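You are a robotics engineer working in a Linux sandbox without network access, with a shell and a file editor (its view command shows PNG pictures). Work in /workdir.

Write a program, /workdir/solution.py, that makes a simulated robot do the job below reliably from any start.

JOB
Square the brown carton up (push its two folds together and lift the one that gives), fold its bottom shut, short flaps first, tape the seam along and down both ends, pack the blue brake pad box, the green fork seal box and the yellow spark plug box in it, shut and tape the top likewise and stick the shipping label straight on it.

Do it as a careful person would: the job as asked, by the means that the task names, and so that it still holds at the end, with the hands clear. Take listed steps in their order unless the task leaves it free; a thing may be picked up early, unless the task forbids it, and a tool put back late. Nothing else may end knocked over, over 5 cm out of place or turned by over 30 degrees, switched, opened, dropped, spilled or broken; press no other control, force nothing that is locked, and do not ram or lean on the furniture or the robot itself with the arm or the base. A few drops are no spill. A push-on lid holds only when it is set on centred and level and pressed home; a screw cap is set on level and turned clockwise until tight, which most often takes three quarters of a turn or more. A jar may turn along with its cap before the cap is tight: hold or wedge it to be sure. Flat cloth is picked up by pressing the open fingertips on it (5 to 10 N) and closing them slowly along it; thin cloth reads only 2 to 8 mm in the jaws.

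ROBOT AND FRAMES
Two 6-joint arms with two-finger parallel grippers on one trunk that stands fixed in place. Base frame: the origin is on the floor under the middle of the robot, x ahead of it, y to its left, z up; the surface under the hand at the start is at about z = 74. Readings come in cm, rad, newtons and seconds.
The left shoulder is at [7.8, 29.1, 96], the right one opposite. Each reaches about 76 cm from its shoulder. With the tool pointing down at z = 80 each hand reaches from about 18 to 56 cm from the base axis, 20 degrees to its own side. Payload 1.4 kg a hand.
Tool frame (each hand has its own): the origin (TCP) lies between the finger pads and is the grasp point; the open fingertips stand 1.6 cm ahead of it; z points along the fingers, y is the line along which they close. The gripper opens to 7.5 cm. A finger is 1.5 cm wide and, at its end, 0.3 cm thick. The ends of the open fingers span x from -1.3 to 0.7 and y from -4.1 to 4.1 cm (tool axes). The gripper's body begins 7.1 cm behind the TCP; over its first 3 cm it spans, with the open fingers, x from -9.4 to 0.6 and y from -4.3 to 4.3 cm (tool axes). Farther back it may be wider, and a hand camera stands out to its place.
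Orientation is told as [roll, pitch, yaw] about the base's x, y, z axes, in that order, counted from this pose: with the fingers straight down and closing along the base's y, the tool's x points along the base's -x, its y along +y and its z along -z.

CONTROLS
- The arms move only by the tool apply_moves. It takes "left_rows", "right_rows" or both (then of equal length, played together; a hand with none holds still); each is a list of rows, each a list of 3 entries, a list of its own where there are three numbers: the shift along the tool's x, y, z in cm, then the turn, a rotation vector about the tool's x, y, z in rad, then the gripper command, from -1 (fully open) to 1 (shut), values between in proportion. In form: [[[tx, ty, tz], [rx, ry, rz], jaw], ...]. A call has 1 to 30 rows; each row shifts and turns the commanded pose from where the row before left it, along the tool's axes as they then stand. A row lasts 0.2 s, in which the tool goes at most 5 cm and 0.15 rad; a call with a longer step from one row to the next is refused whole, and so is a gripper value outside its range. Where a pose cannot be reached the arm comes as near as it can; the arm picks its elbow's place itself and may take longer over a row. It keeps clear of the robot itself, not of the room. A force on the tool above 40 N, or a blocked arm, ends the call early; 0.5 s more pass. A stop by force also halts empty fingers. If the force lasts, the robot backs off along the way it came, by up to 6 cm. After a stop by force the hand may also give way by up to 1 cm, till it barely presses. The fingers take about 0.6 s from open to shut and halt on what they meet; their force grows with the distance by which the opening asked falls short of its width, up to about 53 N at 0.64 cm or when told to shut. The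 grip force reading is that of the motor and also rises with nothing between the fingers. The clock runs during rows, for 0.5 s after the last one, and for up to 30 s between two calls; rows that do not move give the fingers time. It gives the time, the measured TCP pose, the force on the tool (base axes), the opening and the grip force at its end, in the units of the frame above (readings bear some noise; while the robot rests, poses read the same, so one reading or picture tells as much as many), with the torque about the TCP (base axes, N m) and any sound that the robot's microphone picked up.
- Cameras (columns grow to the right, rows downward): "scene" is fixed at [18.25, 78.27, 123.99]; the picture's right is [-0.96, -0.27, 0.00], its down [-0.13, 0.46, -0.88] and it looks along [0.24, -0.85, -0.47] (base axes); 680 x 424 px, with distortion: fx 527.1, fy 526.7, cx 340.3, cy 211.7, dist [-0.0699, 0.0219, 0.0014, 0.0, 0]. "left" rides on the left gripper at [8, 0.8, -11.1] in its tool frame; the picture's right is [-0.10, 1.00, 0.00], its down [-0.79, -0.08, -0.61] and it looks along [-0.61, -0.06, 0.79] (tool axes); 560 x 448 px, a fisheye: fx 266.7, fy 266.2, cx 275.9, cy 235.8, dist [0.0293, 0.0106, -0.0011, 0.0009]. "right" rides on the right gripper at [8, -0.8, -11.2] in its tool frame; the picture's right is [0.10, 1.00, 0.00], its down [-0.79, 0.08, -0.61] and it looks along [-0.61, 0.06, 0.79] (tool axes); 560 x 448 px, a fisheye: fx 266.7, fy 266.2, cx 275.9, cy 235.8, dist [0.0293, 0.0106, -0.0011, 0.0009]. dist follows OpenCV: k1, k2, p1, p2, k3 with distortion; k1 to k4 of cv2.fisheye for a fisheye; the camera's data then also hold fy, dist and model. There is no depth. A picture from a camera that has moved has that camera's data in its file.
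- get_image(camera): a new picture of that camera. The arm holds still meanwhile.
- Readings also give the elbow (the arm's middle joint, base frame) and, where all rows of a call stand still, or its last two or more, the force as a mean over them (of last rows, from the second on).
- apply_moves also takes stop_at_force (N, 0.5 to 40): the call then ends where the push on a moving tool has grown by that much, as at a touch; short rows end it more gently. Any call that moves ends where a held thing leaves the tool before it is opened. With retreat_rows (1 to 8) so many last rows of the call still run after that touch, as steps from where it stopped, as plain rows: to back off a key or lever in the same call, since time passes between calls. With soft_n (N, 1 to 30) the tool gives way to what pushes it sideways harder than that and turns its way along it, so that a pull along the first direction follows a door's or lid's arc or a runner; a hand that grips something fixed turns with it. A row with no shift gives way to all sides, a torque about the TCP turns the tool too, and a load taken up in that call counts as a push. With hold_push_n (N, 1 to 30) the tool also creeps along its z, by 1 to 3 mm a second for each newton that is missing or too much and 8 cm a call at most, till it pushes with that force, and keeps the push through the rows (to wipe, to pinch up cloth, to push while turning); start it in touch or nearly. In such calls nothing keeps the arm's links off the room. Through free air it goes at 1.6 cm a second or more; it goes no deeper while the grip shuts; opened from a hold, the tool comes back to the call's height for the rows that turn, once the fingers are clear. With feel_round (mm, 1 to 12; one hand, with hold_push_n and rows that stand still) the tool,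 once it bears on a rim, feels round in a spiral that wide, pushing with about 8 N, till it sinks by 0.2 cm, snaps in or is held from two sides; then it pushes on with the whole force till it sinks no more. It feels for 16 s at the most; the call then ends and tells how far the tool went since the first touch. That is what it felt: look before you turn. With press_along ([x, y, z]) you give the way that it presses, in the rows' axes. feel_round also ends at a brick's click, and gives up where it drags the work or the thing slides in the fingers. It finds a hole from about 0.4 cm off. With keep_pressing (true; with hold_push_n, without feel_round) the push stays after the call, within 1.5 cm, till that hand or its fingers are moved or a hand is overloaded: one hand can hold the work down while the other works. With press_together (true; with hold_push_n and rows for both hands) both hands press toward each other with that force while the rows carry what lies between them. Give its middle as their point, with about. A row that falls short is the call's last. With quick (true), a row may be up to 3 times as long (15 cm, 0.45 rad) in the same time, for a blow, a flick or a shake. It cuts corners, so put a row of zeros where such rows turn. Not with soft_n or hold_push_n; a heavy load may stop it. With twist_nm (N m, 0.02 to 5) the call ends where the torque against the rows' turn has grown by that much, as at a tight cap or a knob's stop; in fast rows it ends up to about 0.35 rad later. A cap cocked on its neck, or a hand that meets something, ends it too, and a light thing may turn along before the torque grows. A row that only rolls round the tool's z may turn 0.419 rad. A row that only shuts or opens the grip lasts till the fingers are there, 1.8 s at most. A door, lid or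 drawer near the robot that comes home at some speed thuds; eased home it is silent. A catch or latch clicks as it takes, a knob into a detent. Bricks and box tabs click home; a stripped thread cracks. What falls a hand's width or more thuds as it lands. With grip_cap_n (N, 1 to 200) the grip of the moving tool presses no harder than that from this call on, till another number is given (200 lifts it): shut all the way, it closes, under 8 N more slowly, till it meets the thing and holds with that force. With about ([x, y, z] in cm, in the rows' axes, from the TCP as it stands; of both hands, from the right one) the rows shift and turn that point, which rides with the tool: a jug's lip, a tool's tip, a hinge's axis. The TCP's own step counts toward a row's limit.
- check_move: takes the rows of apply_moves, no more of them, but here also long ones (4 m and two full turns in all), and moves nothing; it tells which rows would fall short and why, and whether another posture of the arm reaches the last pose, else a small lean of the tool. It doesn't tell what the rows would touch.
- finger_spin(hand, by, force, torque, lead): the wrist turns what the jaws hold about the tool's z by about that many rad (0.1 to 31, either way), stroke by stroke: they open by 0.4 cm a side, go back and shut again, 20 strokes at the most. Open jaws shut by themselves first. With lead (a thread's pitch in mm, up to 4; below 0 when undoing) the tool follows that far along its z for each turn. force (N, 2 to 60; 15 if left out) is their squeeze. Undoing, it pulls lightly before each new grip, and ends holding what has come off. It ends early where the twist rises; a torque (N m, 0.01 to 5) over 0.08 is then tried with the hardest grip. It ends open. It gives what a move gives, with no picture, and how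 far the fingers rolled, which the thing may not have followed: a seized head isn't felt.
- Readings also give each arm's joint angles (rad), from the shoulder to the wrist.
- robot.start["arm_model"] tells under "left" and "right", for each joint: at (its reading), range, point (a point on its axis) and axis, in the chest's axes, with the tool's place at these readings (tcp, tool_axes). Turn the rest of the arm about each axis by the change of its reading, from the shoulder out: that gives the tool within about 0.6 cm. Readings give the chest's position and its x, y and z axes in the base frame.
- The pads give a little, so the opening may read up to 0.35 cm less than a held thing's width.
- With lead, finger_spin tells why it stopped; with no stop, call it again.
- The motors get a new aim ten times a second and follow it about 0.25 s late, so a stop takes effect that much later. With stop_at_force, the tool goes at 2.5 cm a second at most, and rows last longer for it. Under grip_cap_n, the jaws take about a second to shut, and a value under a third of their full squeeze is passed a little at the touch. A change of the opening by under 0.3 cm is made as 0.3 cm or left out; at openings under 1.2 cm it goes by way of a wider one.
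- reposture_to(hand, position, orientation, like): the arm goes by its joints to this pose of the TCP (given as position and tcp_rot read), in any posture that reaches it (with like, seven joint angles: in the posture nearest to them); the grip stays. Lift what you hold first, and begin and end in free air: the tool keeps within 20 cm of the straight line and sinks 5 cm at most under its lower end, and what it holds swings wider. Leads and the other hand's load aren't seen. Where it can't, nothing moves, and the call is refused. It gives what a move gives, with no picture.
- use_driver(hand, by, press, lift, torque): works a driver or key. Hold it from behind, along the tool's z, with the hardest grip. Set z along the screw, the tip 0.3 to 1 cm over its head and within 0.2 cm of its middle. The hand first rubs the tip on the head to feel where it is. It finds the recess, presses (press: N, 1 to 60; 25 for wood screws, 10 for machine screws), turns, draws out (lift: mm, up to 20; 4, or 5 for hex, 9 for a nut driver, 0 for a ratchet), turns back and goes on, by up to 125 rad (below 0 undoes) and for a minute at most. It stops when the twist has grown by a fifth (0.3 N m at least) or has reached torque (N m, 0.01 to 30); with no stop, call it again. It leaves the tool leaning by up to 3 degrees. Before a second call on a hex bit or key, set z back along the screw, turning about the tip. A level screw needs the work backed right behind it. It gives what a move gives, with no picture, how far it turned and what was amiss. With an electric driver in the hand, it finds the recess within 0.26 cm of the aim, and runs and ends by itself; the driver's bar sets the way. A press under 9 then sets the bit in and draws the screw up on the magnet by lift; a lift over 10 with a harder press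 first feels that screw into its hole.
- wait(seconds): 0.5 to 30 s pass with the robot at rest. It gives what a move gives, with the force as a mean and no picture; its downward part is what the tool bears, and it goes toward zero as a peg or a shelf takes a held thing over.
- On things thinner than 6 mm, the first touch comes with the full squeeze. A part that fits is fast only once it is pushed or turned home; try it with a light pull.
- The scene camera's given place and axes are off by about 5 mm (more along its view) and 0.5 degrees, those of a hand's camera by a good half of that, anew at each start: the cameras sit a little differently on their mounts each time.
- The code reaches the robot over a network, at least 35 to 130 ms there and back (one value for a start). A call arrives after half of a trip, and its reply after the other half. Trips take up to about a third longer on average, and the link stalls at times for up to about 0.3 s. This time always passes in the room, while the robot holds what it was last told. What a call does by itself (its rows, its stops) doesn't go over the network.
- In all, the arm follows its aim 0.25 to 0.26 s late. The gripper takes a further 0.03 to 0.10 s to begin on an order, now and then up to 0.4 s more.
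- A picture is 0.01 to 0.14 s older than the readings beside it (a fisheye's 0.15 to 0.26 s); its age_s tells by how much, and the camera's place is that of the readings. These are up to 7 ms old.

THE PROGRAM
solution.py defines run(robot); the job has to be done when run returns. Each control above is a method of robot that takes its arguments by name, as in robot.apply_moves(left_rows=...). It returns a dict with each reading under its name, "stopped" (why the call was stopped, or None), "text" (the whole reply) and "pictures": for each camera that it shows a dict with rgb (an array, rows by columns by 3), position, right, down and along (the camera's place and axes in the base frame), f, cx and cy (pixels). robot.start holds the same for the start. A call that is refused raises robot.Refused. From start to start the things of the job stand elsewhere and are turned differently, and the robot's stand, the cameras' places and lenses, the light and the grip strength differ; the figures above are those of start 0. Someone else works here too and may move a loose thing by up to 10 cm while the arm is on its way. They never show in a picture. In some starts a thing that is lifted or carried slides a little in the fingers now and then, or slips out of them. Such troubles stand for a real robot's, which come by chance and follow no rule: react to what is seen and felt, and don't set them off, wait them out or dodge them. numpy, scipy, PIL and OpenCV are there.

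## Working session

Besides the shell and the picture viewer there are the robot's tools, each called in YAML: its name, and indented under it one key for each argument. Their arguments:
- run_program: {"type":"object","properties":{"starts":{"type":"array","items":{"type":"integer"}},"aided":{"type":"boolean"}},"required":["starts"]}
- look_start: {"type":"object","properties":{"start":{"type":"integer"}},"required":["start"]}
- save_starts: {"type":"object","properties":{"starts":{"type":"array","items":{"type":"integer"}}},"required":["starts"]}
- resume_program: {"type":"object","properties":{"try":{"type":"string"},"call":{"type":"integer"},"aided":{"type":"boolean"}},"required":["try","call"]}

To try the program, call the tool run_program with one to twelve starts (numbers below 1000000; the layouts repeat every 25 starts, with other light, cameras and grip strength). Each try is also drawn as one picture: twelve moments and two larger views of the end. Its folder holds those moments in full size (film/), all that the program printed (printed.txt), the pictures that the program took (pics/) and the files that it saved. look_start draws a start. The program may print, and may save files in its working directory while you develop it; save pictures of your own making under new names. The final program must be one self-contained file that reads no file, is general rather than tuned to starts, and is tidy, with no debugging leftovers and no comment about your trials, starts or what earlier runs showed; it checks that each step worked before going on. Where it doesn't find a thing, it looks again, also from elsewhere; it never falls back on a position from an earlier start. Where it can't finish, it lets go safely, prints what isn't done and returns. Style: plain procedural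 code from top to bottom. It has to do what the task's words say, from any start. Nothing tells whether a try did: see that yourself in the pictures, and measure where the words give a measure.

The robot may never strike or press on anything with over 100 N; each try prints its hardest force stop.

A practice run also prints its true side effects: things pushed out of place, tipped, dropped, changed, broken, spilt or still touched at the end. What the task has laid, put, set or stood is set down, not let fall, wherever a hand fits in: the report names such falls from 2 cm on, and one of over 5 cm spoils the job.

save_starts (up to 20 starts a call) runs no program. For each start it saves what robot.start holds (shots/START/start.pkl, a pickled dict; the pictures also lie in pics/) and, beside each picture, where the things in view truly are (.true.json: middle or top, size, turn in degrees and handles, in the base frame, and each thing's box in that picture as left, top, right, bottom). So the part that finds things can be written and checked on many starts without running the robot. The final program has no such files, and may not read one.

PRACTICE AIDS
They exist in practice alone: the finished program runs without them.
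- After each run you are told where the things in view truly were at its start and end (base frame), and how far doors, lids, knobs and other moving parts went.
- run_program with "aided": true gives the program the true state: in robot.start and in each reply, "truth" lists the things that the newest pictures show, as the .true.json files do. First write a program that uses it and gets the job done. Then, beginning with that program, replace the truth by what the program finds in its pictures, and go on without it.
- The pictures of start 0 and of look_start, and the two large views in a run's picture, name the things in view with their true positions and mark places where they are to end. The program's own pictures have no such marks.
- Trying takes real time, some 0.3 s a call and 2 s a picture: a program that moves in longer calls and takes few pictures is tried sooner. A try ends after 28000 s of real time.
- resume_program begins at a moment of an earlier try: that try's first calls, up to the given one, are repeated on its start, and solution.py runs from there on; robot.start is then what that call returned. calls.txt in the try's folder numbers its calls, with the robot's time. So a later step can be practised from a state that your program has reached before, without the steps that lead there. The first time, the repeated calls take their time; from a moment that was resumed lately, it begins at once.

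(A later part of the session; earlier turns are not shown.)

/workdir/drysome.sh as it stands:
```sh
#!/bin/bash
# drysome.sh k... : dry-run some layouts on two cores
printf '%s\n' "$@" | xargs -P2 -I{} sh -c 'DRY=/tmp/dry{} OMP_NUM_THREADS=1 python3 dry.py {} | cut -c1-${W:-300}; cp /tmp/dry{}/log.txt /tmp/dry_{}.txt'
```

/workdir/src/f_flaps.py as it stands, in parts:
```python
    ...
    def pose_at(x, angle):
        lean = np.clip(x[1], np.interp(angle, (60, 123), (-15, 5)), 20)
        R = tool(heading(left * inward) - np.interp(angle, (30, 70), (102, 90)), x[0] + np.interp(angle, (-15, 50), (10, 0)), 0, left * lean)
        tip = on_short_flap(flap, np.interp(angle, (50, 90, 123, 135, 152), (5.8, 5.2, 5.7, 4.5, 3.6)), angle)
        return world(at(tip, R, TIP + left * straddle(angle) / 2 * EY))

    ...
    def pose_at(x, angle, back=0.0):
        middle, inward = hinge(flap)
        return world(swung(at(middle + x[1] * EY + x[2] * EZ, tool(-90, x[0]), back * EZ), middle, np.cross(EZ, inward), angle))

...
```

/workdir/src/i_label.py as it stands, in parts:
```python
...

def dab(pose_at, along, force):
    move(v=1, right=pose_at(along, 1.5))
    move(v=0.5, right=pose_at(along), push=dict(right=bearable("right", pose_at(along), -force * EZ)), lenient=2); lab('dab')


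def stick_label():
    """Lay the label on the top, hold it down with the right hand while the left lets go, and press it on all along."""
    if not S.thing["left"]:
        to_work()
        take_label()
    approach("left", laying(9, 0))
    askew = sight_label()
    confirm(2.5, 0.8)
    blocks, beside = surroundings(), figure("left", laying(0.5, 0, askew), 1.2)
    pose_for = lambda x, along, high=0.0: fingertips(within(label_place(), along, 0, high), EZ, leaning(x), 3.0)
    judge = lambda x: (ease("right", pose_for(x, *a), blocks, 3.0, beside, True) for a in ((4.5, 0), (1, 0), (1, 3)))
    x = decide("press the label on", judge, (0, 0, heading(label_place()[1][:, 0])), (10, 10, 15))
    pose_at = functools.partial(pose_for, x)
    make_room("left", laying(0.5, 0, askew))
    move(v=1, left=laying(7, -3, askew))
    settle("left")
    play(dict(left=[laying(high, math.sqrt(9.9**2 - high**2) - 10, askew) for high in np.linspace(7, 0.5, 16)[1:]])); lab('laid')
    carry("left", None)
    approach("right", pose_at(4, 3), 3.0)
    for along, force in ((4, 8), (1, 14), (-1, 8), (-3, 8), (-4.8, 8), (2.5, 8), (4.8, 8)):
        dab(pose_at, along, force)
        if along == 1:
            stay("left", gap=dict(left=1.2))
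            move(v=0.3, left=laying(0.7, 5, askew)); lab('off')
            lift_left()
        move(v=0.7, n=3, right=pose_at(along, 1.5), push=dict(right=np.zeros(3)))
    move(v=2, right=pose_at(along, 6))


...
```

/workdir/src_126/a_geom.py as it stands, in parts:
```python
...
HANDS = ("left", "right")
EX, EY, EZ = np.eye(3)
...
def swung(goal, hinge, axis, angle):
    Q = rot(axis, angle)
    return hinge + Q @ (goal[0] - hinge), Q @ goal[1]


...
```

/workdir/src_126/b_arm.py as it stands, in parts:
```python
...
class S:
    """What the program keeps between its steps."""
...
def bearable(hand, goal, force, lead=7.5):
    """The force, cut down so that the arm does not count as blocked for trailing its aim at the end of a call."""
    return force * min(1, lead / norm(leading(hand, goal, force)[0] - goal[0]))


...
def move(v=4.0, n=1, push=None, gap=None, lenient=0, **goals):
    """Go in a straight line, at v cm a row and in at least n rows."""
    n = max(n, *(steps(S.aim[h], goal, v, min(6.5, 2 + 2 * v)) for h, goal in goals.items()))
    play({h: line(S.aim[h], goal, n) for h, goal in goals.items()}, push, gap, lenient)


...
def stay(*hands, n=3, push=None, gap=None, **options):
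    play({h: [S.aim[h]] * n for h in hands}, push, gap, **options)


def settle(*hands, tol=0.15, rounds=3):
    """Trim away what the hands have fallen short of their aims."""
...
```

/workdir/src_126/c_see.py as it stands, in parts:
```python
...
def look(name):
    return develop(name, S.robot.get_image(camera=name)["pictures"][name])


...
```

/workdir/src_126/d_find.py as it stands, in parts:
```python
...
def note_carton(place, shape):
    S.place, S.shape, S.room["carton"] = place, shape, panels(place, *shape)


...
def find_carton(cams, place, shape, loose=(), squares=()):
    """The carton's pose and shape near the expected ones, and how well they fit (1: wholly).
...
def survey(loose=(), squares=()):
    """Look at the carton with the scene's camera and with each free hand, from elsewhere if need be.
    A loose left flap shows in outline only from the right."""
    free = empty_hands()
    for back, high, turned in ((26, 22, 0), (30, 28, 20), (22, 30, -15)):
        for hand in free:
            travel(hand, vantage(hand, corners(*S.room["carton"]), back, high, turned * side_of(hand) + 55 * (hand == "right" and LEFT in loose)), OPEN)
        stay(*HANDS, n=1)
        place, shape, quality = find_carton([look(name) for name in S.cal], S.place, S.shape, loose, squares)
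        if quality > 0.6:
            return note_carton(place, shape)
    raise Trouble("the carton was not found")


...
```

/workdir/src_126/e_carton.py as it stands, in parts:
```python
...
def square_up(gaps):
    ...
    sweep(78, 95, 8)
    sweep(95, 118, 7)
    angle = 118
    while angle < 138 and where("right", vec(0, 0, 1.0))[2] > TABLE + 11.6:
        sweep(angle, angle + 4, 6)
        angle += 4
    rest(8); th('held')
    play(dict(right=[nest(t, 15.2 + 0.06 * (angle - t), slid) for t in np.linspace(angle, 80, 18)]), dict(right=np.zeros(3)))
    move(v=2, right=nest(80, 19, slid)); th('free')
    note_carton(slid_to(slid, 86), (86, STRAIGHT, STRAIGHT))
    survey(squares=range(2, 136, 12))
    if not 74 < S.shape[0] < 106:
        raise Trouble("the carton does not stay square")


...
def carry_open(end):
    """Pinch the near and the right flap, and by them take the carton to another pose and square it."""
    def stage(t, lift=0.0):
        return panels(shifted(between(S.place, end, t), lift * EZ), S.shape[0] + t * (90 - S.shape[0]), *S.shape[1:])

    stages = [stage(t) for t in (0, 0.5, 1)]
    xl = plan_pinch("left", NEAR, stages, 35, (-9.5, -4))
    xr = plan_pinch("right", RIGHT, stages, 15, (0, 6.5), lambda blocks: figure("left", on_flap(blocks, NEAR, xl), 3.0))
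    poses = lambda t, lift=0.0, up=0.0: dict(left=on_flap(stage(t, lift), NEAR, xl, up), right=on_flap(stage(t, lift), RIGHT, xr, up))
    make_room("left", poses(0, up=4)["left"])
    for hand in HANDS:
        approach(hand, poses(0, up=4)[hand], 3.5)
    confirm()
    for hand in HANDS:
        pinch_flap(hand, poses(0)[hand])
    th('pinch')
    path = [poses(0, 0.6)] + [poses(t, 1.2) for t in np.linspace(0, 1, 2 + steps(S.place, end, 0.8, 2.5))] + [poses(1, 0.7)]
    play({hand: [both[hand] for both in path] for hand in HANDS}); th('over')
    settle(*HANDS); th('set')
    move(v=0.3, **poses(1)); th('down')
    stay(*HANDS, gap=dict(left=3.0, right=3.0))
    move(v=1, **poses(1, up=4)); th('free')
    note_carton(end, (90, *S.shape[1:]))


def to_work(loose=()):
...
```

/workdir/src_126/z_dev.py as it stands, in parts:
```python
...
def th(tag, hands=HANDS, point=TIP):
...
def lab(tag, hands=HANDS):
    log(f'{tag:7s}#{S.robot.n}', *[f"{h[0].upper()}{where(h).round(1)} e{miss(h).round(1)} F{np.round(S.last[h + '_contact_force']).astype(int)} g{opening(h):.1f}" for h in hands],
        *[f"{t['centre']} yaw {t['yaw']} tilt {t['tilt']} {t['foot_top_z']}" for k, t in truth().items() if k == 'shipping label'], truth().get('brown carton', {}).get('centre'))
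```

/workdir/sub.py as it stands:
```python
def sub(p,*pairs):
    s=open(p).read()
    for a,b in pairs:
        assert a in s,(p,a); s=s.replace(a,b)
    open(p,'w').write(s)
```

```bash
cd /workdir && python3 - <<'EOF'
from sub import sub
sub('src/i_label.py',
('''def dab(pose_at, along, force):
    move(v=1, right=pose_at(along, 1.5))
    move(v=0.5, right=pose_at(along), push=dict(right=bearable("right", pose_at(along), -force * EZ)), lenient=2); lab('dab')


''',''),
('''    for along, force in ((4, 8), (1, 14), (-1, 8), (-3, 8), (-4.8, 8), (2.5, 8), (4.8, 8)):
        dab(pose_at, along, force)
        if along == 1:
''','''    for along in (4, 1, -1, -3, -4.8, 2.5, 4.8):
        move(v=1, right=pose_at(along, 1.5))
        move(v=0.5, right=pose_at(along), push=dict(right=bearable("right", pose_at(along), -8 * EZ)), lenient=2); lab('dab')
        if along == 1:
            stay("right", push=dict(right=bearable("right", pose_at(along), -14 * EZ)), lenient=2)
'''))
EOF
grep -n -B7 -A3 "TROUBLE a move was out\|TROUBLE a flap is not" runs/126_start321/log.txt | sed 's/  */ /g; s/\[ /[/g' | cut -c1-210; grep -n -B9 -A2 "TROUBLE the tape does" runs/126_start323/log.txt | sed 's/  */ /g; s/\[ /[/g' | cut -c1-230
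```

```text
69-pinch #209 [38.0, -17.3, 86.6] -85.0 90 fb=-1 ft=1 lw=85 L[37.5 -12.3 96.6] e[0.1 -0.1 -0.2] F[1 1 3] g0.3 d1.1/1 R[49.9 -29. 96. ] e[-0.2 0.1 -0.1] F[-4 -1 0] g0.3 d0.5/1
70-over #210 [41.4, -26.6, 87.6] -54.0 90 ft=1 lw=89 L[38.1 -22.7 97.6] e[-0.1 0.2 0.1] F[1 -1 2] g0.3 d1.1/1 R[57. -30.1 96.8] e[-0.2 -0. 0. ] F[2 1 2] g0.3 d0.5/1
71-set #213 [41.7, -26.7, 87.4] -54.0 90 ft=1 lw=89 L[38.3 -22.8 97.3] e[0.1 0.1 -0.2] F[0 0 -3] g0.3 d2.8/3 R[57.2 -29.9 96.7] e[0.1 0.1 -0.1] F[3 0 0] g0.3 d1.5/3
72-down #214 [41.5, -26.8, 86.8] -54.0 90 ft=1 lw=90 L[38.2 -22.9 96.8] e[0. -0. 0.] F[4 -6 1] g0.3 d1.9/3 R[57. -30. 96.1] e[-0.1 0.1 -0. ] F[4 0 1] g0.3 d1.4/3
73- !! 215 ['1.7/2', '1.5/3'] right hand out of reach, approached as far as the arm can: row 1 (row 1: the arm can't take that pose from this posture; short by 0.0 cm and 0.052 rad)
74-regain left True 0.2/0
75-regain right True 0.0/0
76:TROUBLE a move was out of reach
77-== start_left_flap
78-carton [0.65 -3.84 -11.09 120.19] [0.56 0.32 0.25] [0.98 0.93 0.86] err [-0.48 -3.18 0. ] spread 5.10 sq 89.5
79-decide pinch a flap [49.73 -6.72] 0.86
80-decide pinch a flap [35.15 2.65] 1.0
81-carton [-0.41 -0.18 5.33 115.67] [0.39 0.33 0.05] [0.95 0.98 0.95] err [1.33 -1.17 0. ] spread 5.73 sq 89.5
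82:TROUBLE a flap is not between the fingers
83-== start_left_flap
84-carton [0.43 -0.51 0.07 116.59] [0.53 0.25 0.26] [0.95 0.93 0.86] err [0.02 -3.59 0. ] spread 5.18 sq 89.5
85-carton [1.77 -1.24 42.78 90.99] [0.96 0.94 0.99] [0.95 0.97 0.99] err [0.09 -0.53 0. ] spread 0.06 sq 89.5
--
405-steady #1020 [54.0, -17.4, 79.2] -58.0 90 bb=90 fb=90 lb=90 bt=90 ft=90 lt=91 rt=90 lw=88 L[49.3 -13.6 85.3] e[0. -0.1 -0.1] F[-4 2 11] g2.4 d7.7/12 R[43.9 -13.7 104.3] e[-0.2 0.1 -0.1] F[3 1 2] g2.2 d0.8/1
406-grip [-0. -0.14] [0.72]
407- !! 1022 ['7.7/13', '3.9/5'] heard: rip, rip
408-roll (10.2, 1.8499999999999999, 45) [-0.03 0.11 -0.14] [0. -1. -7.] [0.18 -0.18 -0.08] [54.0, -17.4, 79.2] 7.7/13
409- !! 1023 ['7.7/13', '2.6/3'] right hand out of reach, approached as far as the arm can: row 5 (row 5: the arm would meet the other arm; short by 0.5 cm and 0.0 rad)
410-regain left False 0.0/0
411-regain right True 0.6/1
412:TROUBLE a move was out of reach
413-== tape 4.9
414- !! 1030 ['5.9/11', '35.4/87'] heard: snap
415-put #1034 [54.0, -17.4, 79.2] -58.0 90 bb=90 fb=90 lb=90 bt=90 ft=90 lt=91 rt=90 lw=88 R[41.6 -67.5 75.1] e[-0.1 0.2 0. ] F[-1 -2 5] g2.2 d1.3/2
144-p3 #405 [38.2, -26.6, 86.6] -55.0 90 bb=90 fb=90 lb=95 rb=95 bt=1 lw=87 L[43. -18.9 92.6] e[0.5 -0.7 0.7] F[-1 2 10] g4.3 d9.0/15
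145-force [-0. -0. -7.74]
146-grip [-0.28 0.89] [0.56]
147-roll (-13.3, -5.8, 0) [0.01 0.28 0.07] [1. -5. -2.] [-0.05 -0.88 0.68] [38.2, -26.6, 86.6] 9.0/15
148-roll (-12.5, -1.2, 0) [-0.09 0.13 -0.17] [-1. -1. -6.] [0.06 -1.21 0.67] [38.2, -26.6, 86.6] 9.1/16
149-roll (-13.3, -1.2, 0) [-0.27 0.68 -0.11] [-1. 3. -6.] [0.08 -1.23 0.69] [38.2, -26.6, 86.6] 9.1/16
150-roll (-13.3, -5.8, 0) [-0.26 0.51 0.05] [1. 1. -2.] [0.08 -1.23 0.69] [38.2, -26.6, 86.6] 9.1/16
151-roll (-12.5, -1.2, 0) [-0.22 0.26 -0.15] [-1. -0. -6.] [0.1 -1.22 0.67] [38.2, -26.6, 86.6] 9.1/16
152-roll (-13.3, -1.2, 0) [-0.24 0.53 -0.3 ] [-1. 3. -6.] [0.1 -1.22 0.68] [38.2, -26.6, 86.6] 9.1/16
153:TROUBLE the tape does not take on an end of the carton
154-== tape 5.8
155-put #423 [37.6, -25.7, 86.6] -56.0 90 bb=53 fb=53 lb=95 rb=95 bt=1 lw=87 R[39.1 -60.8 76.4] e[0.4 -0.2 0.2] F[0 0 2] g2.2 d2.2/4
```

```bash
cd /workdir && cat src/b_arm.py
```

```text
# ---------------------------------------------------------------- the arms

LIMITS = np.array([[-2.583, 3.019], [-1.536, 2.059], [0.035, 3.054], [-1.536, 1.536], [0.035, 3.107], [-2.059, 2.059]])
UPPER, FORE, CRANK = 26.4, math.hypot(24.5, 6.0), math.atan2(6.0, 24.5)
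STIFFNESS = vec(80, 80, 80, 10, 10, 10)                     # of the motors, N m per rad
FLEX = np.radians([0.05, 0.045, 0.08, 0.32, 0.6, 0.5])      # behind the motors, rad per N m
BACKLASH = np.radians([0.16, 0.08, 0.04, 0.03, 0.08, 0.09])
SAG = np.radians([0, -0.1, -0.2, 0, 0, 0])
TIP = vec(-0.2, 0, 1.6)
OPEN = 7.5


class S:
    """What the program keeps between its steps."""
    robot = last = None
    cal = {}    # per camera: errors of the arm's base (6), its joints (6) and the camera's mount (6)
    cmd = {}    # pose last commanded, as the motors count it
    aim = {}    # true pose last wanted
    lag = {}    # side of each joint's friction band, -1 to 1
    trim = {}   # joint offsets that make up for what is left of the sag
    push = {}   # force that the hand is to exert, and where (tool axes)
    load = {}   # weight that the hand carries, and where (tool axes)
    gap = {}    # opening last asked for
    held = {}   # points of what the hand carries (tool axes)
    thing = {}  # name of what the hand carries
    room = {}   # blocks of each thing to keep clear of
    white = {}  # tint of the bench in each camera
    eye = {}    # a picture by each hand's camera, for planning where to look from
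    spot = {}   # x, y and heading of each loose thing where it was last seen or set down
    size = {}   # length, width and height of each box as it lies
    lost = set(HANDS)       # the hands whose commanded pose is not known for sure
    heard = []  # sounds since the list was last emptied
    grip = None             # where and how the carried thing is held
    place = shape = None    # the carton's pose; its corner angle and the angles of its lower and upper flaps


def side_of(hand):
    return 1 if hand == "left" else -1


def fk(hand, q):
    """Tool pose as the motors count it, and the six joints' points and axes."""
    s = side_of(hand)
    p, R, points, axes = vec(6, 30 * s, 96), np.eye(3), [], []
    for axis, angle, link in zip((-s * EZ, EY, EY, EY, s * EX, s * EZ), np.degrees(q) - (0, 0, 90, 90, 90, 0),
                                 ((2, 0, 0), (0, 0, UPPER), (24.5, 0, 6), (0, 0, -7.4), (0, 0, 0), (-4.4, 0, -16.63))):
        points.append(p)
        axes.append(R @ axis)
        R = R @ turn(axis * angle)
        p = p + R @ link
    return p, R @ DOWN, np.array(points), np.array(axes)


def ik(hand, p, R):
    """Joint angles for a pose as the motors count it, and their margin to the limits (below 0: out of reach)."""
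    s = side_of(hand)
    w = p - R @ vec(4.4, 0, 16.63) - vec(6, 30 * s, 96)
    yaw = math.atan2(w[1], w[0])
    M = rot(EZ, -deg(yaw)) @ R @ DOWN
    pitch, side, roll = math.atan2(M[0, 2], M[2, 2]), -math.asin(np.clip(M[1, 2], -1, 1)), math.atan2(M[1, 0], M[1, 1])
    r, h = math.hypot(w[0], w[1]) - 2 + 7.4 * math.sin(pitch), w[2] + 7.4 * math.cos(pitch)
    d = math.hypot(r, h)
    bend = math.acos(np.clip((d * d - UPPER**2 - FORE**2) / (2 * UPPER * FORE), -1, 1))
    lift = math.atan2(r, h) - math.atan2(FORE * math.sin(bend), UPPER + FORE * math.cos(bend))
    q = vec(-s * yaw, lift, bend + CRANK, pitch - lift - bend - CRANK + math.pi, math.pi / 2 + s * side, s * roll)
    return q, min(np.min(q - LIMITS[:, 0]), np.min(LIMITS[:, 1] - q), (UPPER + FORE - d) / 10, (math.hypot(w[0], w[1]) - 3) / 15)


def torques(hand, q, force, point):
    """Joint torques (N m) of a force at a point of the tool."""
    p, R, points, axes = fk(hand, q)
    return (np.cross(p + R @ point - points, force) * axes).sum(1) / 100


def weight(hand, q):
    """Joint torques (N m) of the arm's own weight."""
    p, R, points, axes = fk(hand, q)
    masses = [(1.47, points[1:3].mean(0), 2), (0.98, points[2:4].mean(0), 3), (0.47, points[3], 3),
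              (0.4, points[4], 4), (0.8, p + R @ vec(-3, 0, -9), 6)]
    return sum((np.cross(c - points, -0.0981 * m * EZ) * axes).sum(1) * (np.arange(6) < n) for m, c, n in masses)


def friction(q):
    """How far each joint trails its aim; it grows with the weight that the joint bears."""
    fore, hand = math.sin(q[1] + q[2] - CRANK), math.sin(q[1] + q[2] + q[3] - math.pi)
    return np.radians([0.38, 0.3 + 0.11 * abs(6.2 * math.sin(q[1]) + 5.2 * fore - 1.1 * hand), 0.8, 0.6 + 0.5 * abs(hand), 0.75, 0.65])


def effort(hand, q, push=None):
    """Joint torques that the hand's push and its load call for."""
    force, point = S.push[hand] if push is None else push
    return torques(hand, q, force, point) + torques(hand, q, S.load[hand][0] * EZ, S.load[hand][1])


def bent(hand, q):
    """Motor angles plus the give of the parts behind the motors."""
    return q + FLEX * (weight(hand, q) - effort(hand, q)) - BACKLASH * S.lag[hand]


def calibrated(hand, q, cal):
    """True tool pose for joint angles q."""
    p, R = fk(hand, q + np.radians(cal[6:12]))[:2]
    base, tilt = vec(6, 30 * side_of(hand), 96), turn(cal[3:6])
    return base + cal[:3] + tilt @ (p - base), tilt @ R


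def solve(hand, goal):
    """Joint angles for a true tool pose, and their margin to the limits."""
    cal = S.cal[hand]
    base, tilt = vec(6, 30 * side_of(hand), 96), turn(cal[3:6])
    q, margin = ik(hand, base + tilt.T @ (goal[0] - cal[:3] - base), tilt.T @ goal[1])
    q = q - np.radians(cal[6:12])
    return q, min(margin, np.min(q - LIMITS[:, 0]), np.min(LIMITS[:, 1] - q))


def reading(hand, reply=None):
    reply = reply or S.last
    return np.array(reply[hand + "_position"], float), Rotation.from_euler("xyz", reply[hand + "_tcp_rot"]).as_matrix() @ DOWN


def joints(hand):
    return bent(hand, ik(hand, *reading(hand))[0])


def pose(hand):
    return calibrated(hand, joints(hand), S.cal[hand])


def where(hand, point=TIP):
    p, R = pose(hand)
    return p + R @ point


def opening(hand):
    return S.last[hand + "_finger_gap"]


def hand_parts(goal, gap):
    """The hand as convex sets of points: two fingers, the body, the wrist and the camera."""
    def cuts(*rows):
        return np.array([(x, y, z) for z, xs, ys in rows for x in xs for y in ys], float)
    g, w = gap / 2, 5.9 - 0.15 * gap
    finger = cuts((1.6, (-1.0, 0.6), (g, g + 0.3)), (-1, (-2.6, 0.7), (g, g + 0.75)), (-6.6, (-8.0, 0.7), (g, g + 2.6)))
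    parts = [finger, finger * (1, -1, 1), cuts((-7.1, (-9.4, 0.6), (-w, w)), (-10.1, (-9.4, 0.6), (-w, w))),
             cuts((-10, (-7.4, -1.4), (-3, 3)), (-19.5, (-7.4, -1.4), (-3, 3))),
             cuts((-9.8, (7.3, 10.5), (-2.3, 2.3)), (-13.5, (-1.4, 10.5), (-2.3, 2.3)))]
    return [goal[0] + part @ goal[1].T for part in parts]


def skeleton(hand, q):
    """The arm as a line through its shoulder, elbow, crank and two wrist joints to the wrist's motor."""
    points, axes = fk(hand, q)[2:]
    crank = points[2] + rot(axes[2], deg(CRANK) - 90) @ (points[3] - points[2]) * 6 / FORE
    return np.array([*points[1:3], crank, *points[3:5], points[4] + 7 * side_of(hand) * axes[4] + 0.2 * (points[3] - points[4])])


def arm_parts(hand):
    """The arm's links as convex sets of points."""
    points = skeleton(hand, joints(hand) + np.radians(S.cal[hand][6:12])) + S.cal[hand][:3]
    ball = 4.6 * np.vstack([np.eye(3), -np.eye(3), unit(np.array(np.meshgrid(*[(-1, 1)] * 3)).reshape(3, -1).T)])
    return [np.vstack([a + ball, b + ball]) for a, b in zip(points, points[1:])]


# ---------------------------------------------------------------- moving

def resync(hand):
    """Take the measured pose as the commanded one."""
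    S.lag[hand], S.trim[hand], S.push[hand] = np.zeros(6), np.zeros(6), (np.zeros(3), TIP)
    S.cmd[hand], S.aim[hand] = reading(hand), pose(hand)


def regain(*hands):
    """Rows count from the commanded pose; where that is in doubt, send the arm to the pose that it is taken to be."""
    for hand in sorted(S.lost.intersection(hands)):
        p, R = S.cmd[hand]
        with contextlib.suppress(S.robot.Refused):
            S.last = S.robot.reposture_to(hand=hand, position=p.tolist(), orientation=Rotation.from_matrix(R @ DOWN).as_euler("xyz").tolist(),
                                          like=list(S.last[hand + "_joint angles"]))
            S.lost.discard(hand); log_reply()
        log('regain', hand, hand not in S.lost, trail(hand))


def carry(hand, name, points=np.zeros((0, 3)), load=(0.0, TIP)):
    S.thing[hand], S.held[hand], S.load[hand] = name, points, load


def begin(robot):
    S.robot, S.last = robot, robot.start
    S.cal["scene"] = np.zeros(18)
    for hand in HANDS:
        S.cal[hand] = np.r_[0, 0, 0, 0, -1.0, np.zeros(13)]
        S.gap[hand] = min(OPEN, opening(hand))
        carry(hand, None)
        resync(hand)


def commands(hand, path, push):
    """Commanded poses for a path of true ones: each joint is aimed past its friction, sag and load."""
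    (before, room), (f0, point) = solve(hand, S.aim[hand]), S.push[hand]
    forces = push if np.ndim(push) == 2 else np.linspace(f0, f0 if push is None else push, len(path) + 1)[1:]
    solved = [solve(hand, goal) for goal in path]
    if min(margin for _, margin in solved) < min(0.005, room - 0.02):
        log("REACH", hand, *min(((q, m, g[0]) for (q, m), g in zip(solved, path)), key=lambda s: s[1]))
        raise Trouble(f"a place is out of the {hand} hand's reach")
    out = []
    for (q, _), force in zip(solved, forces):
        S.push[hand] = (force, point)
        S.lag[hand] = np.clip(S.lag[hand] + (q - before) / rad(0.25), -1, 1)
        S.trim[hand] = S.trim[hand] * np.exp(-np.abs(q - before) / rad(8))
        before = q
        c = 2 * q - bent(hand, q) + S.lag[hand] * friction(q) + SAG + S.trim[hand] + effort(hand, q) / STIFFNESS
        c = np.clip(c, LIMITS[:, 0] + 0.01, LIMITS[:, 1] - 0.01)
        c[2] = max(c[2], CRANK + 0.12)
        out.append(fk(hand, c)[:2])
    S.aim[hand] = path[-1]
    return out


def leading(hand, goal, force):
    """The pose to aim for so that the soft arm stands at goal and its fingertips exert a force."""
    q = solve(hand, goal)[0]
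    return calibrated(hand, q + torques(hand, q, force, TIP) * (1 / STIFFNESS + FLEX), S.cal[hand])


def bearable(hand, goal, force, lead=7.5):
    """The force, cut down so that the arm does not count as blocked for trailing its aim at the end of a call."""
    return force * min(1, lead / norm(leading(hand, goal, force)[0] - goal[0]))


def play(paths, push=None, gap=None, lenient=0, **options):
    """Run a path of true poses for one hand or both, going over to the given pushes and openings.
    If lenient, it goes on that many times after a stop that has left the hands on their way, pushing a little less."""
    push, gap = push or {}, gap or {}
    n = max(len(path) for path in paths.values())
    aims = {h: (path + [path[-1]] * n)[:n] for h, path in paths.items()}
    gaps = {h: np.linspace(S.gap[h], gap.get(h, S.gap[h]), n + 1)[1:] for h in paths}
    cmds = {h: commands(h, aims[h], push.get(h)) for h in paths}
    S.gap.update(gap)
    rows, owners = {h: [] for h in paths}, []
    for i in range(n):
        k = max(steps(S.cmd[h], cmds[h][i], 4.85, 8.3) for h in paths)
        owners += [i] * k
        for h in paths:
            for q, Q in line(S.cmd[h], cmds[h][i], k):
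                p, R = S.cmd[h]
                t, w = (R.T @ (q - p)).round(2), np.radians(turn_of(R.T @ Q)).round(3)
                t, w = t * (norm(t) > 0.045), w * (norm(w) > 0.0025)
                rows[h].append([t.tolist(), w.tolist(), float(1 - 2 * gaps[h][i] / OPEN)])
                S.cmd[h] = (p + R @ t, R @ turn(np.degrees(w)))
    for k in range(0, len(owners), 30):
        S.last = S.robot.apply_moves(**{h + "_rows": r[k:k + 30] for h, r in rows.items()}, **options)
        log_reply()
        S.heard += re.findall(r"rip|snap|thud", "".join(re.findall(r"heard.*", S.last["text"])))
        stop = S.last["stopped"] or "out of reach" * ("out of reach" in S.last["text"])
        if stop:
            row = re.search(r"row (\d+)", stop)
            reached, wanted = owners[:k + (int(row.group(1)) if row else 30)][-1], dict(S.push)
            ahead = {h: aims[h][reached:] if h in paths else [S.aim[h]] for h in HANDS}
            for h in HANDS:
                if h in paths and S.thing[h] and "left the tool" in stop:
                    S.spot[S.thing[h]], lenient = vec(*where(h)[:2], 0), 0
                    carry(h, None)
                resync(h)
                S.lost.add(h)
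            regain(*HANDS)
            if not (lenient and row) or max(norm(pose(h)[0] - ahead[h][0][0]) for h in HANDS) > 3.5:
                raise Trouble("a move was " + stop)
            S.push.update({h: (0.85 * force, point) for h, (force, point) in wanted.items()})
            return play({h: ahead[h] + ahead[h][-1:] for h in HANDS}, lenient=lenient - 1, **options)


def move(v=4.0, n=1, push=None, gap=None, lenient=0, **goals):
    """Go in a straight line, at v cm a row and in at least n rows."""
    n = max(n, *(steps(S.aim[h], goal, v, min(6.5, 2 + 2 * v)) for h, goal in goals.items()))
    play({h: line(S.aim[h], goal, n) for h, goal in goals.items()}, push, gap, lenient)


def swing(gap=None, **goals):
    """Go through free air by the joints."""
    ends = {h: (solve(h, S.aim[h])[0], solve(h, goal)[0]) for h, goal in goals.items()}
    n = max(int(np.abs(b - a).max() / 0.085) + 2 for a, b in ends.values())
    play({h: [calibrated(h, a + (b - a) * i / n, S.cal[h]) for i in range(1, n)] + [goals[h]] * 2
          for h, (a, b) in ends.items()}, gap=gap)
    regain(*goals)


def stay(*hands, n=3, push=None, gap=None, **options):
    play({h: [S.aim[h]] * n for h in hands}, push, gap, **options)


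def settle(*hands, tol=0.15, rounds=3):
    """Trim away what the hands have fallen short of their aims."""
    for _ in range(rounds):
        todo = [h for h in hands if norm(pose(h)[0] - S.aim[h][0]) > tol or norm(turn_of(pose(h)[1].T @ S.aim[h][1])) > 6 * tol]
        if not todo:
            return
        for h in todo:
            short = solve(h, S.aim[h])[0] - joints(h)
            off = np.abs(short) > np.radians([0.12, 0.12, 0.15, 0.25, 0.25, 0.5])
            S.trim[h] = np.where(off & (S.lag[h] * np.sign(short) > 0.9), S.trim[h] + 0.8 * short, S.trim[h])
            S.lag[h] = np.where(off, np.sign(short), S.lag[h])
        stay(*todo, n=2)


def rest(seconds):
    S.last = S.robot.wait(seconds=seconds)


def miss(hand):
    """How far the point that pushes is from where it should be."""
    return where(hand, S.push[hand][1]) - within(S.aim[hand], *S.push[hand][1])


def shut(hand, force, thinnest, thickest):
    """Close the fingers; is something of this thickness between them?"""
    stay(hand, n=7, gap={hand: 0}, grip_cap_n=force)
    stay(hand)
    return thinnest <= opening(hand) <= thickest
```

```bash
cd /workdir && python3 - <<'EOF'
from sub import sub
sub('src/b_arm.py',
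('''        stop = S.last["stopped"] or "out of reach" * ("out of reach" in S.last["text"])
''','''        short = np.array(re.findall(r"short by ([\\d.]+) cm and ([\\d.]+) rad", S.last["text"]), float).reshape(-1, 2)
        S.lost.update(paths if len(short) else ())
        stop = S.last["stopped"] or "out of reach" * bool((short > (0.9, 0.07)).any())
'''))
sub('src/e_carton.py',
('''    settle(*HANDS); th('set')
''','''    note_carton(end, (90, *S.shape[1:]))
    settle(*HANDS); th('set')
'''),
('''th('free')
    note_carton(end, (90, *S.shape[1:]))
''','''th('free')
'''))
sub('src/d_find.py',
('''        place, shape, quality = find_carton([look(name) for name in S.cal], S.place, S.shape, loose, squares)
        if quality > 0.6:
            return note_carton(place, shape)
''','''        cams, found = [look(name) for name in S.cal], []
        for askew in (0, 30, -30, 60, -60):
            found.append(find_carton(cams, swung(S.place, S.place[0], EZ, askew), S.shape, loose, squares))
            if found[-1][2] > 0.85:
                break
        place, shape, quality = max(found, key=lambda f: f[2])
        if quality > 0.65:
            return note_carton(place, shape)
'''))
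EOF
grep -h "out of reach" runs/1[0-2]*/log.txt | grep '!!' | sed 's/.*\] //' | cut -c1-260 | sort | uniq -c | sort -rn | head -12; grep -n "def swung" -A5 src/a_geom.py; grep -h "^carton" runs/126*/log.txt | sed 's/  */ /g; s/\[ /[/g; s/ \]/]/g' | python3 -c "
import sys,re,numpy as np
Q=[]
for l in sys.stdin:
    g=re.findall(r'\[(.*?)\]',l); sh=np.array(g[1].split(),float); ins=np.array(g[2].split(),float); sp=float(re.search(r'spread ([\d.]+)',l).group(1))
    Q.append((min(np.sort(sh)[-2:].mean()/0.7,(np.mean(ins if len(ins) else 0)-0.6)/0.3,1),sp))
Q=np.array(Q); print(len(Q)); 
for a,b in ((-9,.6),(.6,.65),(.65,.75),(.75,.85),(.85,.95),(.95,1.1)): m=(Q[:,0]>a)&(Q[:,0]<=b); print(a,b,m.sum(),np.sort(Q[m,1])[-8:])
"
```

```text
      1 right hand out of reach, approached as far as the arm can: row 8 (row 8: the arm would meet the other arm; short by 0.4 cm and 0.0 rad)
      1 right hand out of reach, approached as far as the arm can: row 5 (row 5: the arm would meet the other arm; short by 0.5 cm and 0.0 rad)
      1 right hand out of reach, approached as far as the arm can: row 4 (row 4: the arm would meet the other arm; short by 0.7 cm and 0.0 rad)
      1 right hand out of reach, approached as far as the arm can: row 3 (row 3: the arm would meet the robot's body; short by 0.6 cm and 0.017 rad)
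      1 right hand out of reach, approached as far as the arm can: row 3 (row 3: the arm would meet the other arm; short by 1.0 cm and 0.017 rad)
      1 right hand out of reach, approached as far as the arm can: row 18 (row 18: the arm would meet the other arm; short by 1.7 cm and 0.052 rad)
      1 right hand out of reach, approached as far as the arm can: row 1 (row 1: the arm would meet the other arm; short by 2.7 cm and 0.052 rad)
      1 right hand out of reach, approached as far as the arm can: row 1 (row 1: the arm can't take that pose from this posture; short by 0.0 cm and 0.052 rad)
      1 left hand out of reach, approached as far as the arm can: row 3 (row 3: the arm would meet the other arm; short by 0.5 cm and 0.0 rad)
      1 left hand out of reach, approached as far as the arm can: row 13 (row 13: the arm would meet the robot's body; short by 0.7 cm and 0.035 rad)
119:def swung(goal, hinge, axis, angle):
120-    Q = rot(axis, angle)
121-    return hinge + Q @ (goal[0] - hinge), Q @ goal[1]
122-
123-
124-def shifted(goal, by):
643
-9 0.6 20 [5.41 5.41 5.41 5.41 5.41 5.52 5.52 5.73]
0.6 0.65 7 [0.05 0.07 0.07 0.08 0.11 0.11 5.1 ]
0.65 0.75 6 [0.03 0.08 0.1  0.12 0.13 0.14]
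0.75 0.85 13 [0.11 0.11 0.13 0.15 0.16 0.17 0.21 0.24]
0.85 0.95 32 [0.14 0.16 0.17 0.2  0.22 0.24 0.24 0.4 ]
0.95 1.1 565 [0.19 0.2  0.2  0.2  0.22 0.25 0.32 0.35]
```

```bash
cd /workdir && sed -i 's/        if quality > 0.65:/        if quality > 0.6:/' src/d_find.py && ./go.sh - home && python3 -c "
import ast;ast.parse(open('solution.py').read())" && (timeout 500 ./drysome.sh 9 2>&1 | tail -5)
```

```text
9 ok 582 cpu 81 []
```

run_program:
  starts: [402,404,405,406,407,408,410,411,412,414,415,417]
  aided: true

```text
start 402: the program ran to its end; ended at 1969 s after 1071 calls; force stops 0; side effects: none; picture: runs/128_start402/film.png
truly, at the start (base frame, cm): brown carton middle [52.4, -21.5, 74.2], turned -89.0 degrees; blue brake pad box middle [45.4, 11.7, 75.8], turned 9.0 degrees; brown carton inside top [47.9, -21.6, 81.8], turned -89.0 degrees; green fork seal box middle [47.5, -3.1, 75.7], turned 8.0 degrees; yellow spark plug box middle [47.0, 4.3, 75.7], turned 11.0 degrees; shipping label middle [63.3, -2.6, 81.5], turned -87.0 degrees; brown carton left bottom flap middle [43.8, -18.2, 74.8], turned to 0.0 degrees (shut 90.0, open 0.0); brown carton front bottom flap middle [43.5, -21.7, 74.2], turned to 0.0 degrees (shut 90.0, open 0.0); brown carton back bottom flap middle [43.7, -36.7, 75.1], turned to 0.0 degrees (shut 90.0, open 0.0); brown carton left wall middle [52.3, -18.0, 74.8], turned to 2.0 degrees (shut 90.0, open 0.0); brown carton right bottom flap middle [44.2, -40.2, 74.4], turned to -0.0 degrees (shut 90.0, open 0.0); brown carton back wall middle [52.6, -36.5, 75.1], turned to 178.0 degrees (shut 90.0, open 0.0); brown carton right wall middle [52.7, -40.0, 74.4], turned to 2.0 degrees (shut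 90.0, open 0.0); brown carton left top flap middle [60.8, -17.9, 74.8], turned to 0.0 degrees (shut 90.0, open 0.0); brown carton front top flap middle [61.2, -21.4, 74.2], turned to 0.0 degrees (shut 90.0, open 0.0); orange spares tray middle [46.6, 4.3, 74.7], turned -81.0 degrees
truly, at the end (base frame, cm): brown carton middle [53.0, -19.6, 79.2], turned -58.0 degrees; shipping label middle [44.0, -25.6, 84.5], turned -148.0 degrees; brown carton back top flap middle [43.6, -26.3, 84.3], turned to 90.3 degrees (shut 90.0, open 0.0); brown carton back wall middle [40.3, -28.4, 79.2], turned to 92.4 degrees (shut 90.0, open 0.0); brown carton right top flap middle [50.5, -30.3, 83.9], turned to 90.0 degrees (shut 90.0, open 0.0); brown carton left top flap middle [42.9, -17.7, 83.9], turned to 90.0 degrees (shut 90.0, open 0.0); brown carton right wall middle [52.6, -33.5, 79.2], turned to 87.6 degrees (shut 90.0, open 0.0); brown carton front top flap middle [49.8, -21.7, 84.3], turned to 90.2 degrees (shut 90.0, open 0.0); brown carton back bottom flap middle [43.6, -26.3, 74.2], turned to 90.0 degrees (shut 90.0, open 0.0); brown carton left wall middle [40.7, -14.6, 79.2], turned to 87.6 degrees (shut 90.0, open 0.0); brown carton left bottom flap middle [42.9, -17.7, 74.5], turned to 89.7 degrees (shut 90.0, open 0.0); red tape gun middle [54.9, -55.3, 76.9], turned -8.0 degrees
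truly, parts that move: brown carton left bottom flap turns from 90 (shut) to 0 (open) degrees: 0 at the start, 0 to 156.3 on the way, 89.7 at the end; brown carton front bottom flap turns from 90 (shut) to 0 (open) degrees: 0 at the start, -1.5 to 90.4 on the way, 90 at the end; brown carton back bottom flap turns from 90 (shut) to 0 (open) degrees: 0 at the start, -1.3 to 90.4 on the way, 90 at the end; brown carton left wall turns from 90 (shut) to 0 (open) degrees: 2 at the start, 2 to 132.5 on the way, 87.6 at the end; brown carton right bottom flap turns from 90 (shut) to 0 (open) degrees: -0 at the start, -0 to 156.3 on the way, 89.7 at the end; brown carton back wall turns from 90 (shut) to 0 (open) degrees: 178 at the start, 47.5 to 178 on the way, 92.4 at the end; brown carton right wall turns from 90 (shut) to 0 (open) degrees: 2 at the start, 2 to 132.5 on the way, 87.6 at the end; brown carton left top flap turns from 90 (shut) to 0 (open) degrees: 0 at the start, 0 to 146.4 on the way, 90 at the end

start 404: the program ran to its end; ended at 2140 s after 1096 calls; force stops 0; side effects: none; picture: runs/128_start404/film.png
truly, at the start (base frame, cm): brown carton middle [53.0, -22.0, 74.2], turned -90.0 degrees; blue brake pad box middle [54.3, 11.0, 75.8], turned -93.0 degrees; brown carton inside top [48.5, -22.0, 81.8], turned -90.0 degrees; green fork seal box middle [39.4, 12.0, 75.7], turned -94.0 degrees; yellow spark plug box middle [46.8, 11.0, 75.7], turned -91.0 degrees; shipping label middle [64.4, -3.4, 81.5], turned -88.0 degrees; brown carton left bottom flap middle [44.5, -18.5, 74.8], turned to 0.0 degrees (shut 90.0, open 0.0); brown carton front bottom flap middle [44.1, -22.0, 74.2], turned to 0.0 degrees (shut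 90.0, open 0.0); brown carton back bottom flap middle [44.1, -37.0, 75.1], turned to 0.0 degrees (shut 90.0, open 0.0); brown carton left wall middle [53.0, -18.5, 74.8], turned to 2.0 degrees (shut 90.0, open 0.0); brown carton right bottom flap middle [44.5, -40.5, 74.4], turned to -0.0 degrees (shut 90.0, open 0.0); brown carton back wall middle [53.0, -37.0, 75.1], turned to 178.0 degrees (shut 90.0, open 0.0); brown carton right wall middle [53.0, -40.5, 74.4], turned to 2.0 degrees (shut 90.0, open 0.0); brown carton left top flap middle [61.5, -18.5, 74.8], turned to 0.0 degrees (shut 90.0, open 0.0); brown carton front top flap middle [61.9, -22.0, 74.2], turned to 0.0 degrees (shut 90.0, open 0.0); brown carton back top flap middle [61.9, -37.0, 75.1], turned to 0.0 degrees (shut 90.0, open 0.0)
truly, at the end (base frame, cm): brown carton middle [53.7, -18.4, 79.2], turned -58.0 degrees; shipping label middle [45.0, -24.1, 84.5], turned -148.0 degrees; brown carton back top flap middle [44.2, -25.0, 84.3], turned to 90.3 degrees (shut 90.0, open 0.0); brown carton back wall middle [41.0, -27.1, 79.2], turned to 92.5 degrees (shut 90.0, open 0.0); brown carton right top flap middle [51.1, -29.0, 83.9], turned to 90.0 degrees (shut 90.0, open 0.0); brown carton right wall middle [53.3, -32.2, 79.2], turned to 87.5 degrees (shut 90.0, open 0.0); brown carton left top flap middle [43.6, -16.4, 83.9], turned to 90.3 degrees (shut 90.0, open 0.0); brown carton back bottom flap middle [44.2, -25.0, 74.2], turned to 90.0 degrees (shut 90.0, open 0.0); brown carton front top flap middle [50.5, -20.4, 84.3], turned to 90.2 degrees (shut 90.0, open 0.0); brown carton left wall middle [41.4, -13.2, 79.2], turned to 87.5 degrees (shut 90.0, open 0.0); orange spares tray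 middle [46.8, 11.4, 74.7], turned 177.0 degrees; red tape gun middle [57.1, -63.2, 76.9], turned -8.0 degrees
truly, parts that move: brown carton left bottom flap turns from 90 (shut) to 0 (open) degrees: 0 at the start, 0 to 156.8 on the way, 89.7 at the end; brown carton front bottom flap turns from 90 (shut) to 0 (open) degrees: 0 at the start, -1.7 to 90.4 on the way, 90 at the end; brown carton back bottom flap turns from 90 (shut) to 0 (open) degrees: 0 at the start, -1.4 to 90.3 on the way, 90 at the end; brown carton left wall turns from 90 (shut) to 0 (open) degrees: 2 at the start, 2 to 133.1 on the way, 87.5 at the end; brown carton right bottom flap turns from 90 (shut) to 0 (open) degrees: -0 at the start, -0 to 152.4 on the way, 89.7 at the end; brown carton back wall turns from 90 (shut) to 0 (open) degrees: 178 at the start, 46.9 to 178 on the way, 92.5 at the end; brown carton right wall turns from 90 (shut) to 0 (open) degrees: 2 at the start, 2 to 133.1 on the way, 87.5 at the end; brown carton left top flap turns from 90 (shut) to 0 (open) degrees: 0 at the start, 0 to 149.2 on the way, 90.3 at the end

start 405: the program ran to its end; ended at 371 s after 210 calls; force stops 0; side effects: none; picture: runs/128_start405/film.png
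truly, at the start (base frame, cm): blue brake pad box middle [38.1, 10.8, 75.8], turned -5.0 degrees; brown carton inside top [38.5, -22.0, 81.8], turned -90.0 degrees; green fork seal box middle [36.4, -4.0, 75.7], turned -6.0 degrees; yellow spark plug box middle [37.8, 3.3, 75.7], turned -4.0 degrees; shipping label middle [54.1, -2.1, 81.5], turned -100.0 degrees; brown carton front bottom flap middle [34.1, -22.0, 74.2], turned to 0.0 degrees (shut 90.0, open 0.0); brown carton left bottom flap middle [34.5, -18.5, 74.8], turned to 0.0 degrees (shut 90.0, open 0.0); brown carton back bottom flap middle [34.1, -37.0, 75.1], turned to 0.0 degrees (shut 90.0, open 0.0); brown carton left wall middle [43.0, -18.5, 74.8], turned to 2.0 degrees (shut 90.0, open 0.0); brown carton right bottom flap middle [34.5, -40.5, 74.4], turned to -0.0 degrees (shut 90.0, open 0.0); brown carton back wall middle [43.0, -37.0, 75.1], turned to 178.0 degrees (shut 90.0, open 0.0); orange spares tray middle [37.4, 3.3, 74.7], turned -95.0 degrees; brown carton right wall middle [43.0, -40.5, 74.4], turned to 2.0 degrees (shut 90.0, open 0.0); brown carton left top flap middle [51.5, -18.5, 74.8], turned to 0.0 degrees (shut 90.0, open 0.0); brown carton front top flap middle [51.9, -22.0, 74.2], turned to 0.0 degrees (shut 90.0, open 0.0); brown carton back top flap middle [51.9, -37.0, 75.1], turned to 0.0 degrees (shut 90.0, open 0.0)
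truly, at the end (base frame, cm): brown carton middle [43.0, -22.0, 74.2], turned -90.0 degrees; blue brake pad box middle [38.1, 10.8, 75.8], turned -5.0 degrees; brown carton inside top [38.5, -22.0, 81.8], turned -90.0 degrees; green fork seal box middle [36.4, -4.0, 75.7], turned -6.0 degrees; yellow spark plug box middle [37.8, 3.3, 75.7], turned -4.0 degrees; shipping label middle [54.1, -2.1, 81.5], turned -100.0 degrees; brown carton back bottom flap middle [34.1, -37.0, 75.1], turned to 0.0 degrees (shut 90.0, open 0.0); brown carton right bottom flap middle [34.5, -40.5, 74.4], turned to -0.0 degrees (shut 90.0, open 0.0); brown carton right wall middle [43.0, -40.5, 74.4], turned to 2.0 degrees (shut 90.0, open 0.0); brown carton back wall middle [43.0, -37.0, 75.1], turned to 178.0 degrees (shut 90.0, open 0.0); brown carton front bottom flap middle [34.1, -22.0, 74.2], turned to 0.0 degrees (shut 90.0, open 0.0); brown carton right top flap middle [51.5, -40.5, 74.4], turned to -0.0 degrees (shut 90.0, open 0.0); brown carton back top flap middle [51.9, -37.0, 75.1], turned to 0.0 degrees (shut 90.0, open 0.0); red tape gun middle [41.1, -66.4, 76.9], turned -1.0 degrees; brown carton left bottom flap middle [34.5, -18.5, 74.8], turned to 0.0 degrees (shut 90.0, open 0.0); brown carton left wall middle [43.0, -18.5, 74.8], turned to 2.0 degrees (shut 90.0, open 0.0)
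truly, parts that move: brown carton front bottom flap turns from 90 (shut) to 0 (open) degrees: 0 at the start, 0 to 0 on the way, 0 at the end; brown carton left bottom flap turns from 90 (shut) to 0 (open) degrees: 0 at the start, 0 to 0 on the way, 0 at the end; brown carton back bottom flap turns from 90 (shut) to 0 (open) degrees: 0 at the start, 0 to 0 on the way, 0 at the end; brown carton left wall turns from 90 (shut) to 0 (open) degrees: 2 at the start, 2 to 2 on the way, 2 at the end; brown carton right bottom flap turns from 90 (shut) to 0 (open) degrees: -0 at the start, -0 to -0 on the way, -0 at the end; brown carton back wall turns from 90 (shut) to 0 (open) degrees: 178 at the start, 178 to 178 on the way, 178 at the end; brown carton right wall turns from 90 (shut) to 0 (open) degrees: 2 at the start, 2 to 2 on the way, 2 at the end; brown carton left top flap turns from 90 (shut) to 0 (open) degrees: 0 at the start, 0 to 0 on the way, 0 at the end
FAILED ready the flat carton was not found

start 406: the program ran to its end; ended at 2093 s after 1086 calls; force stops 1, the hardest at 40 N; side effects: none; picture: runs/128_start406/film.png
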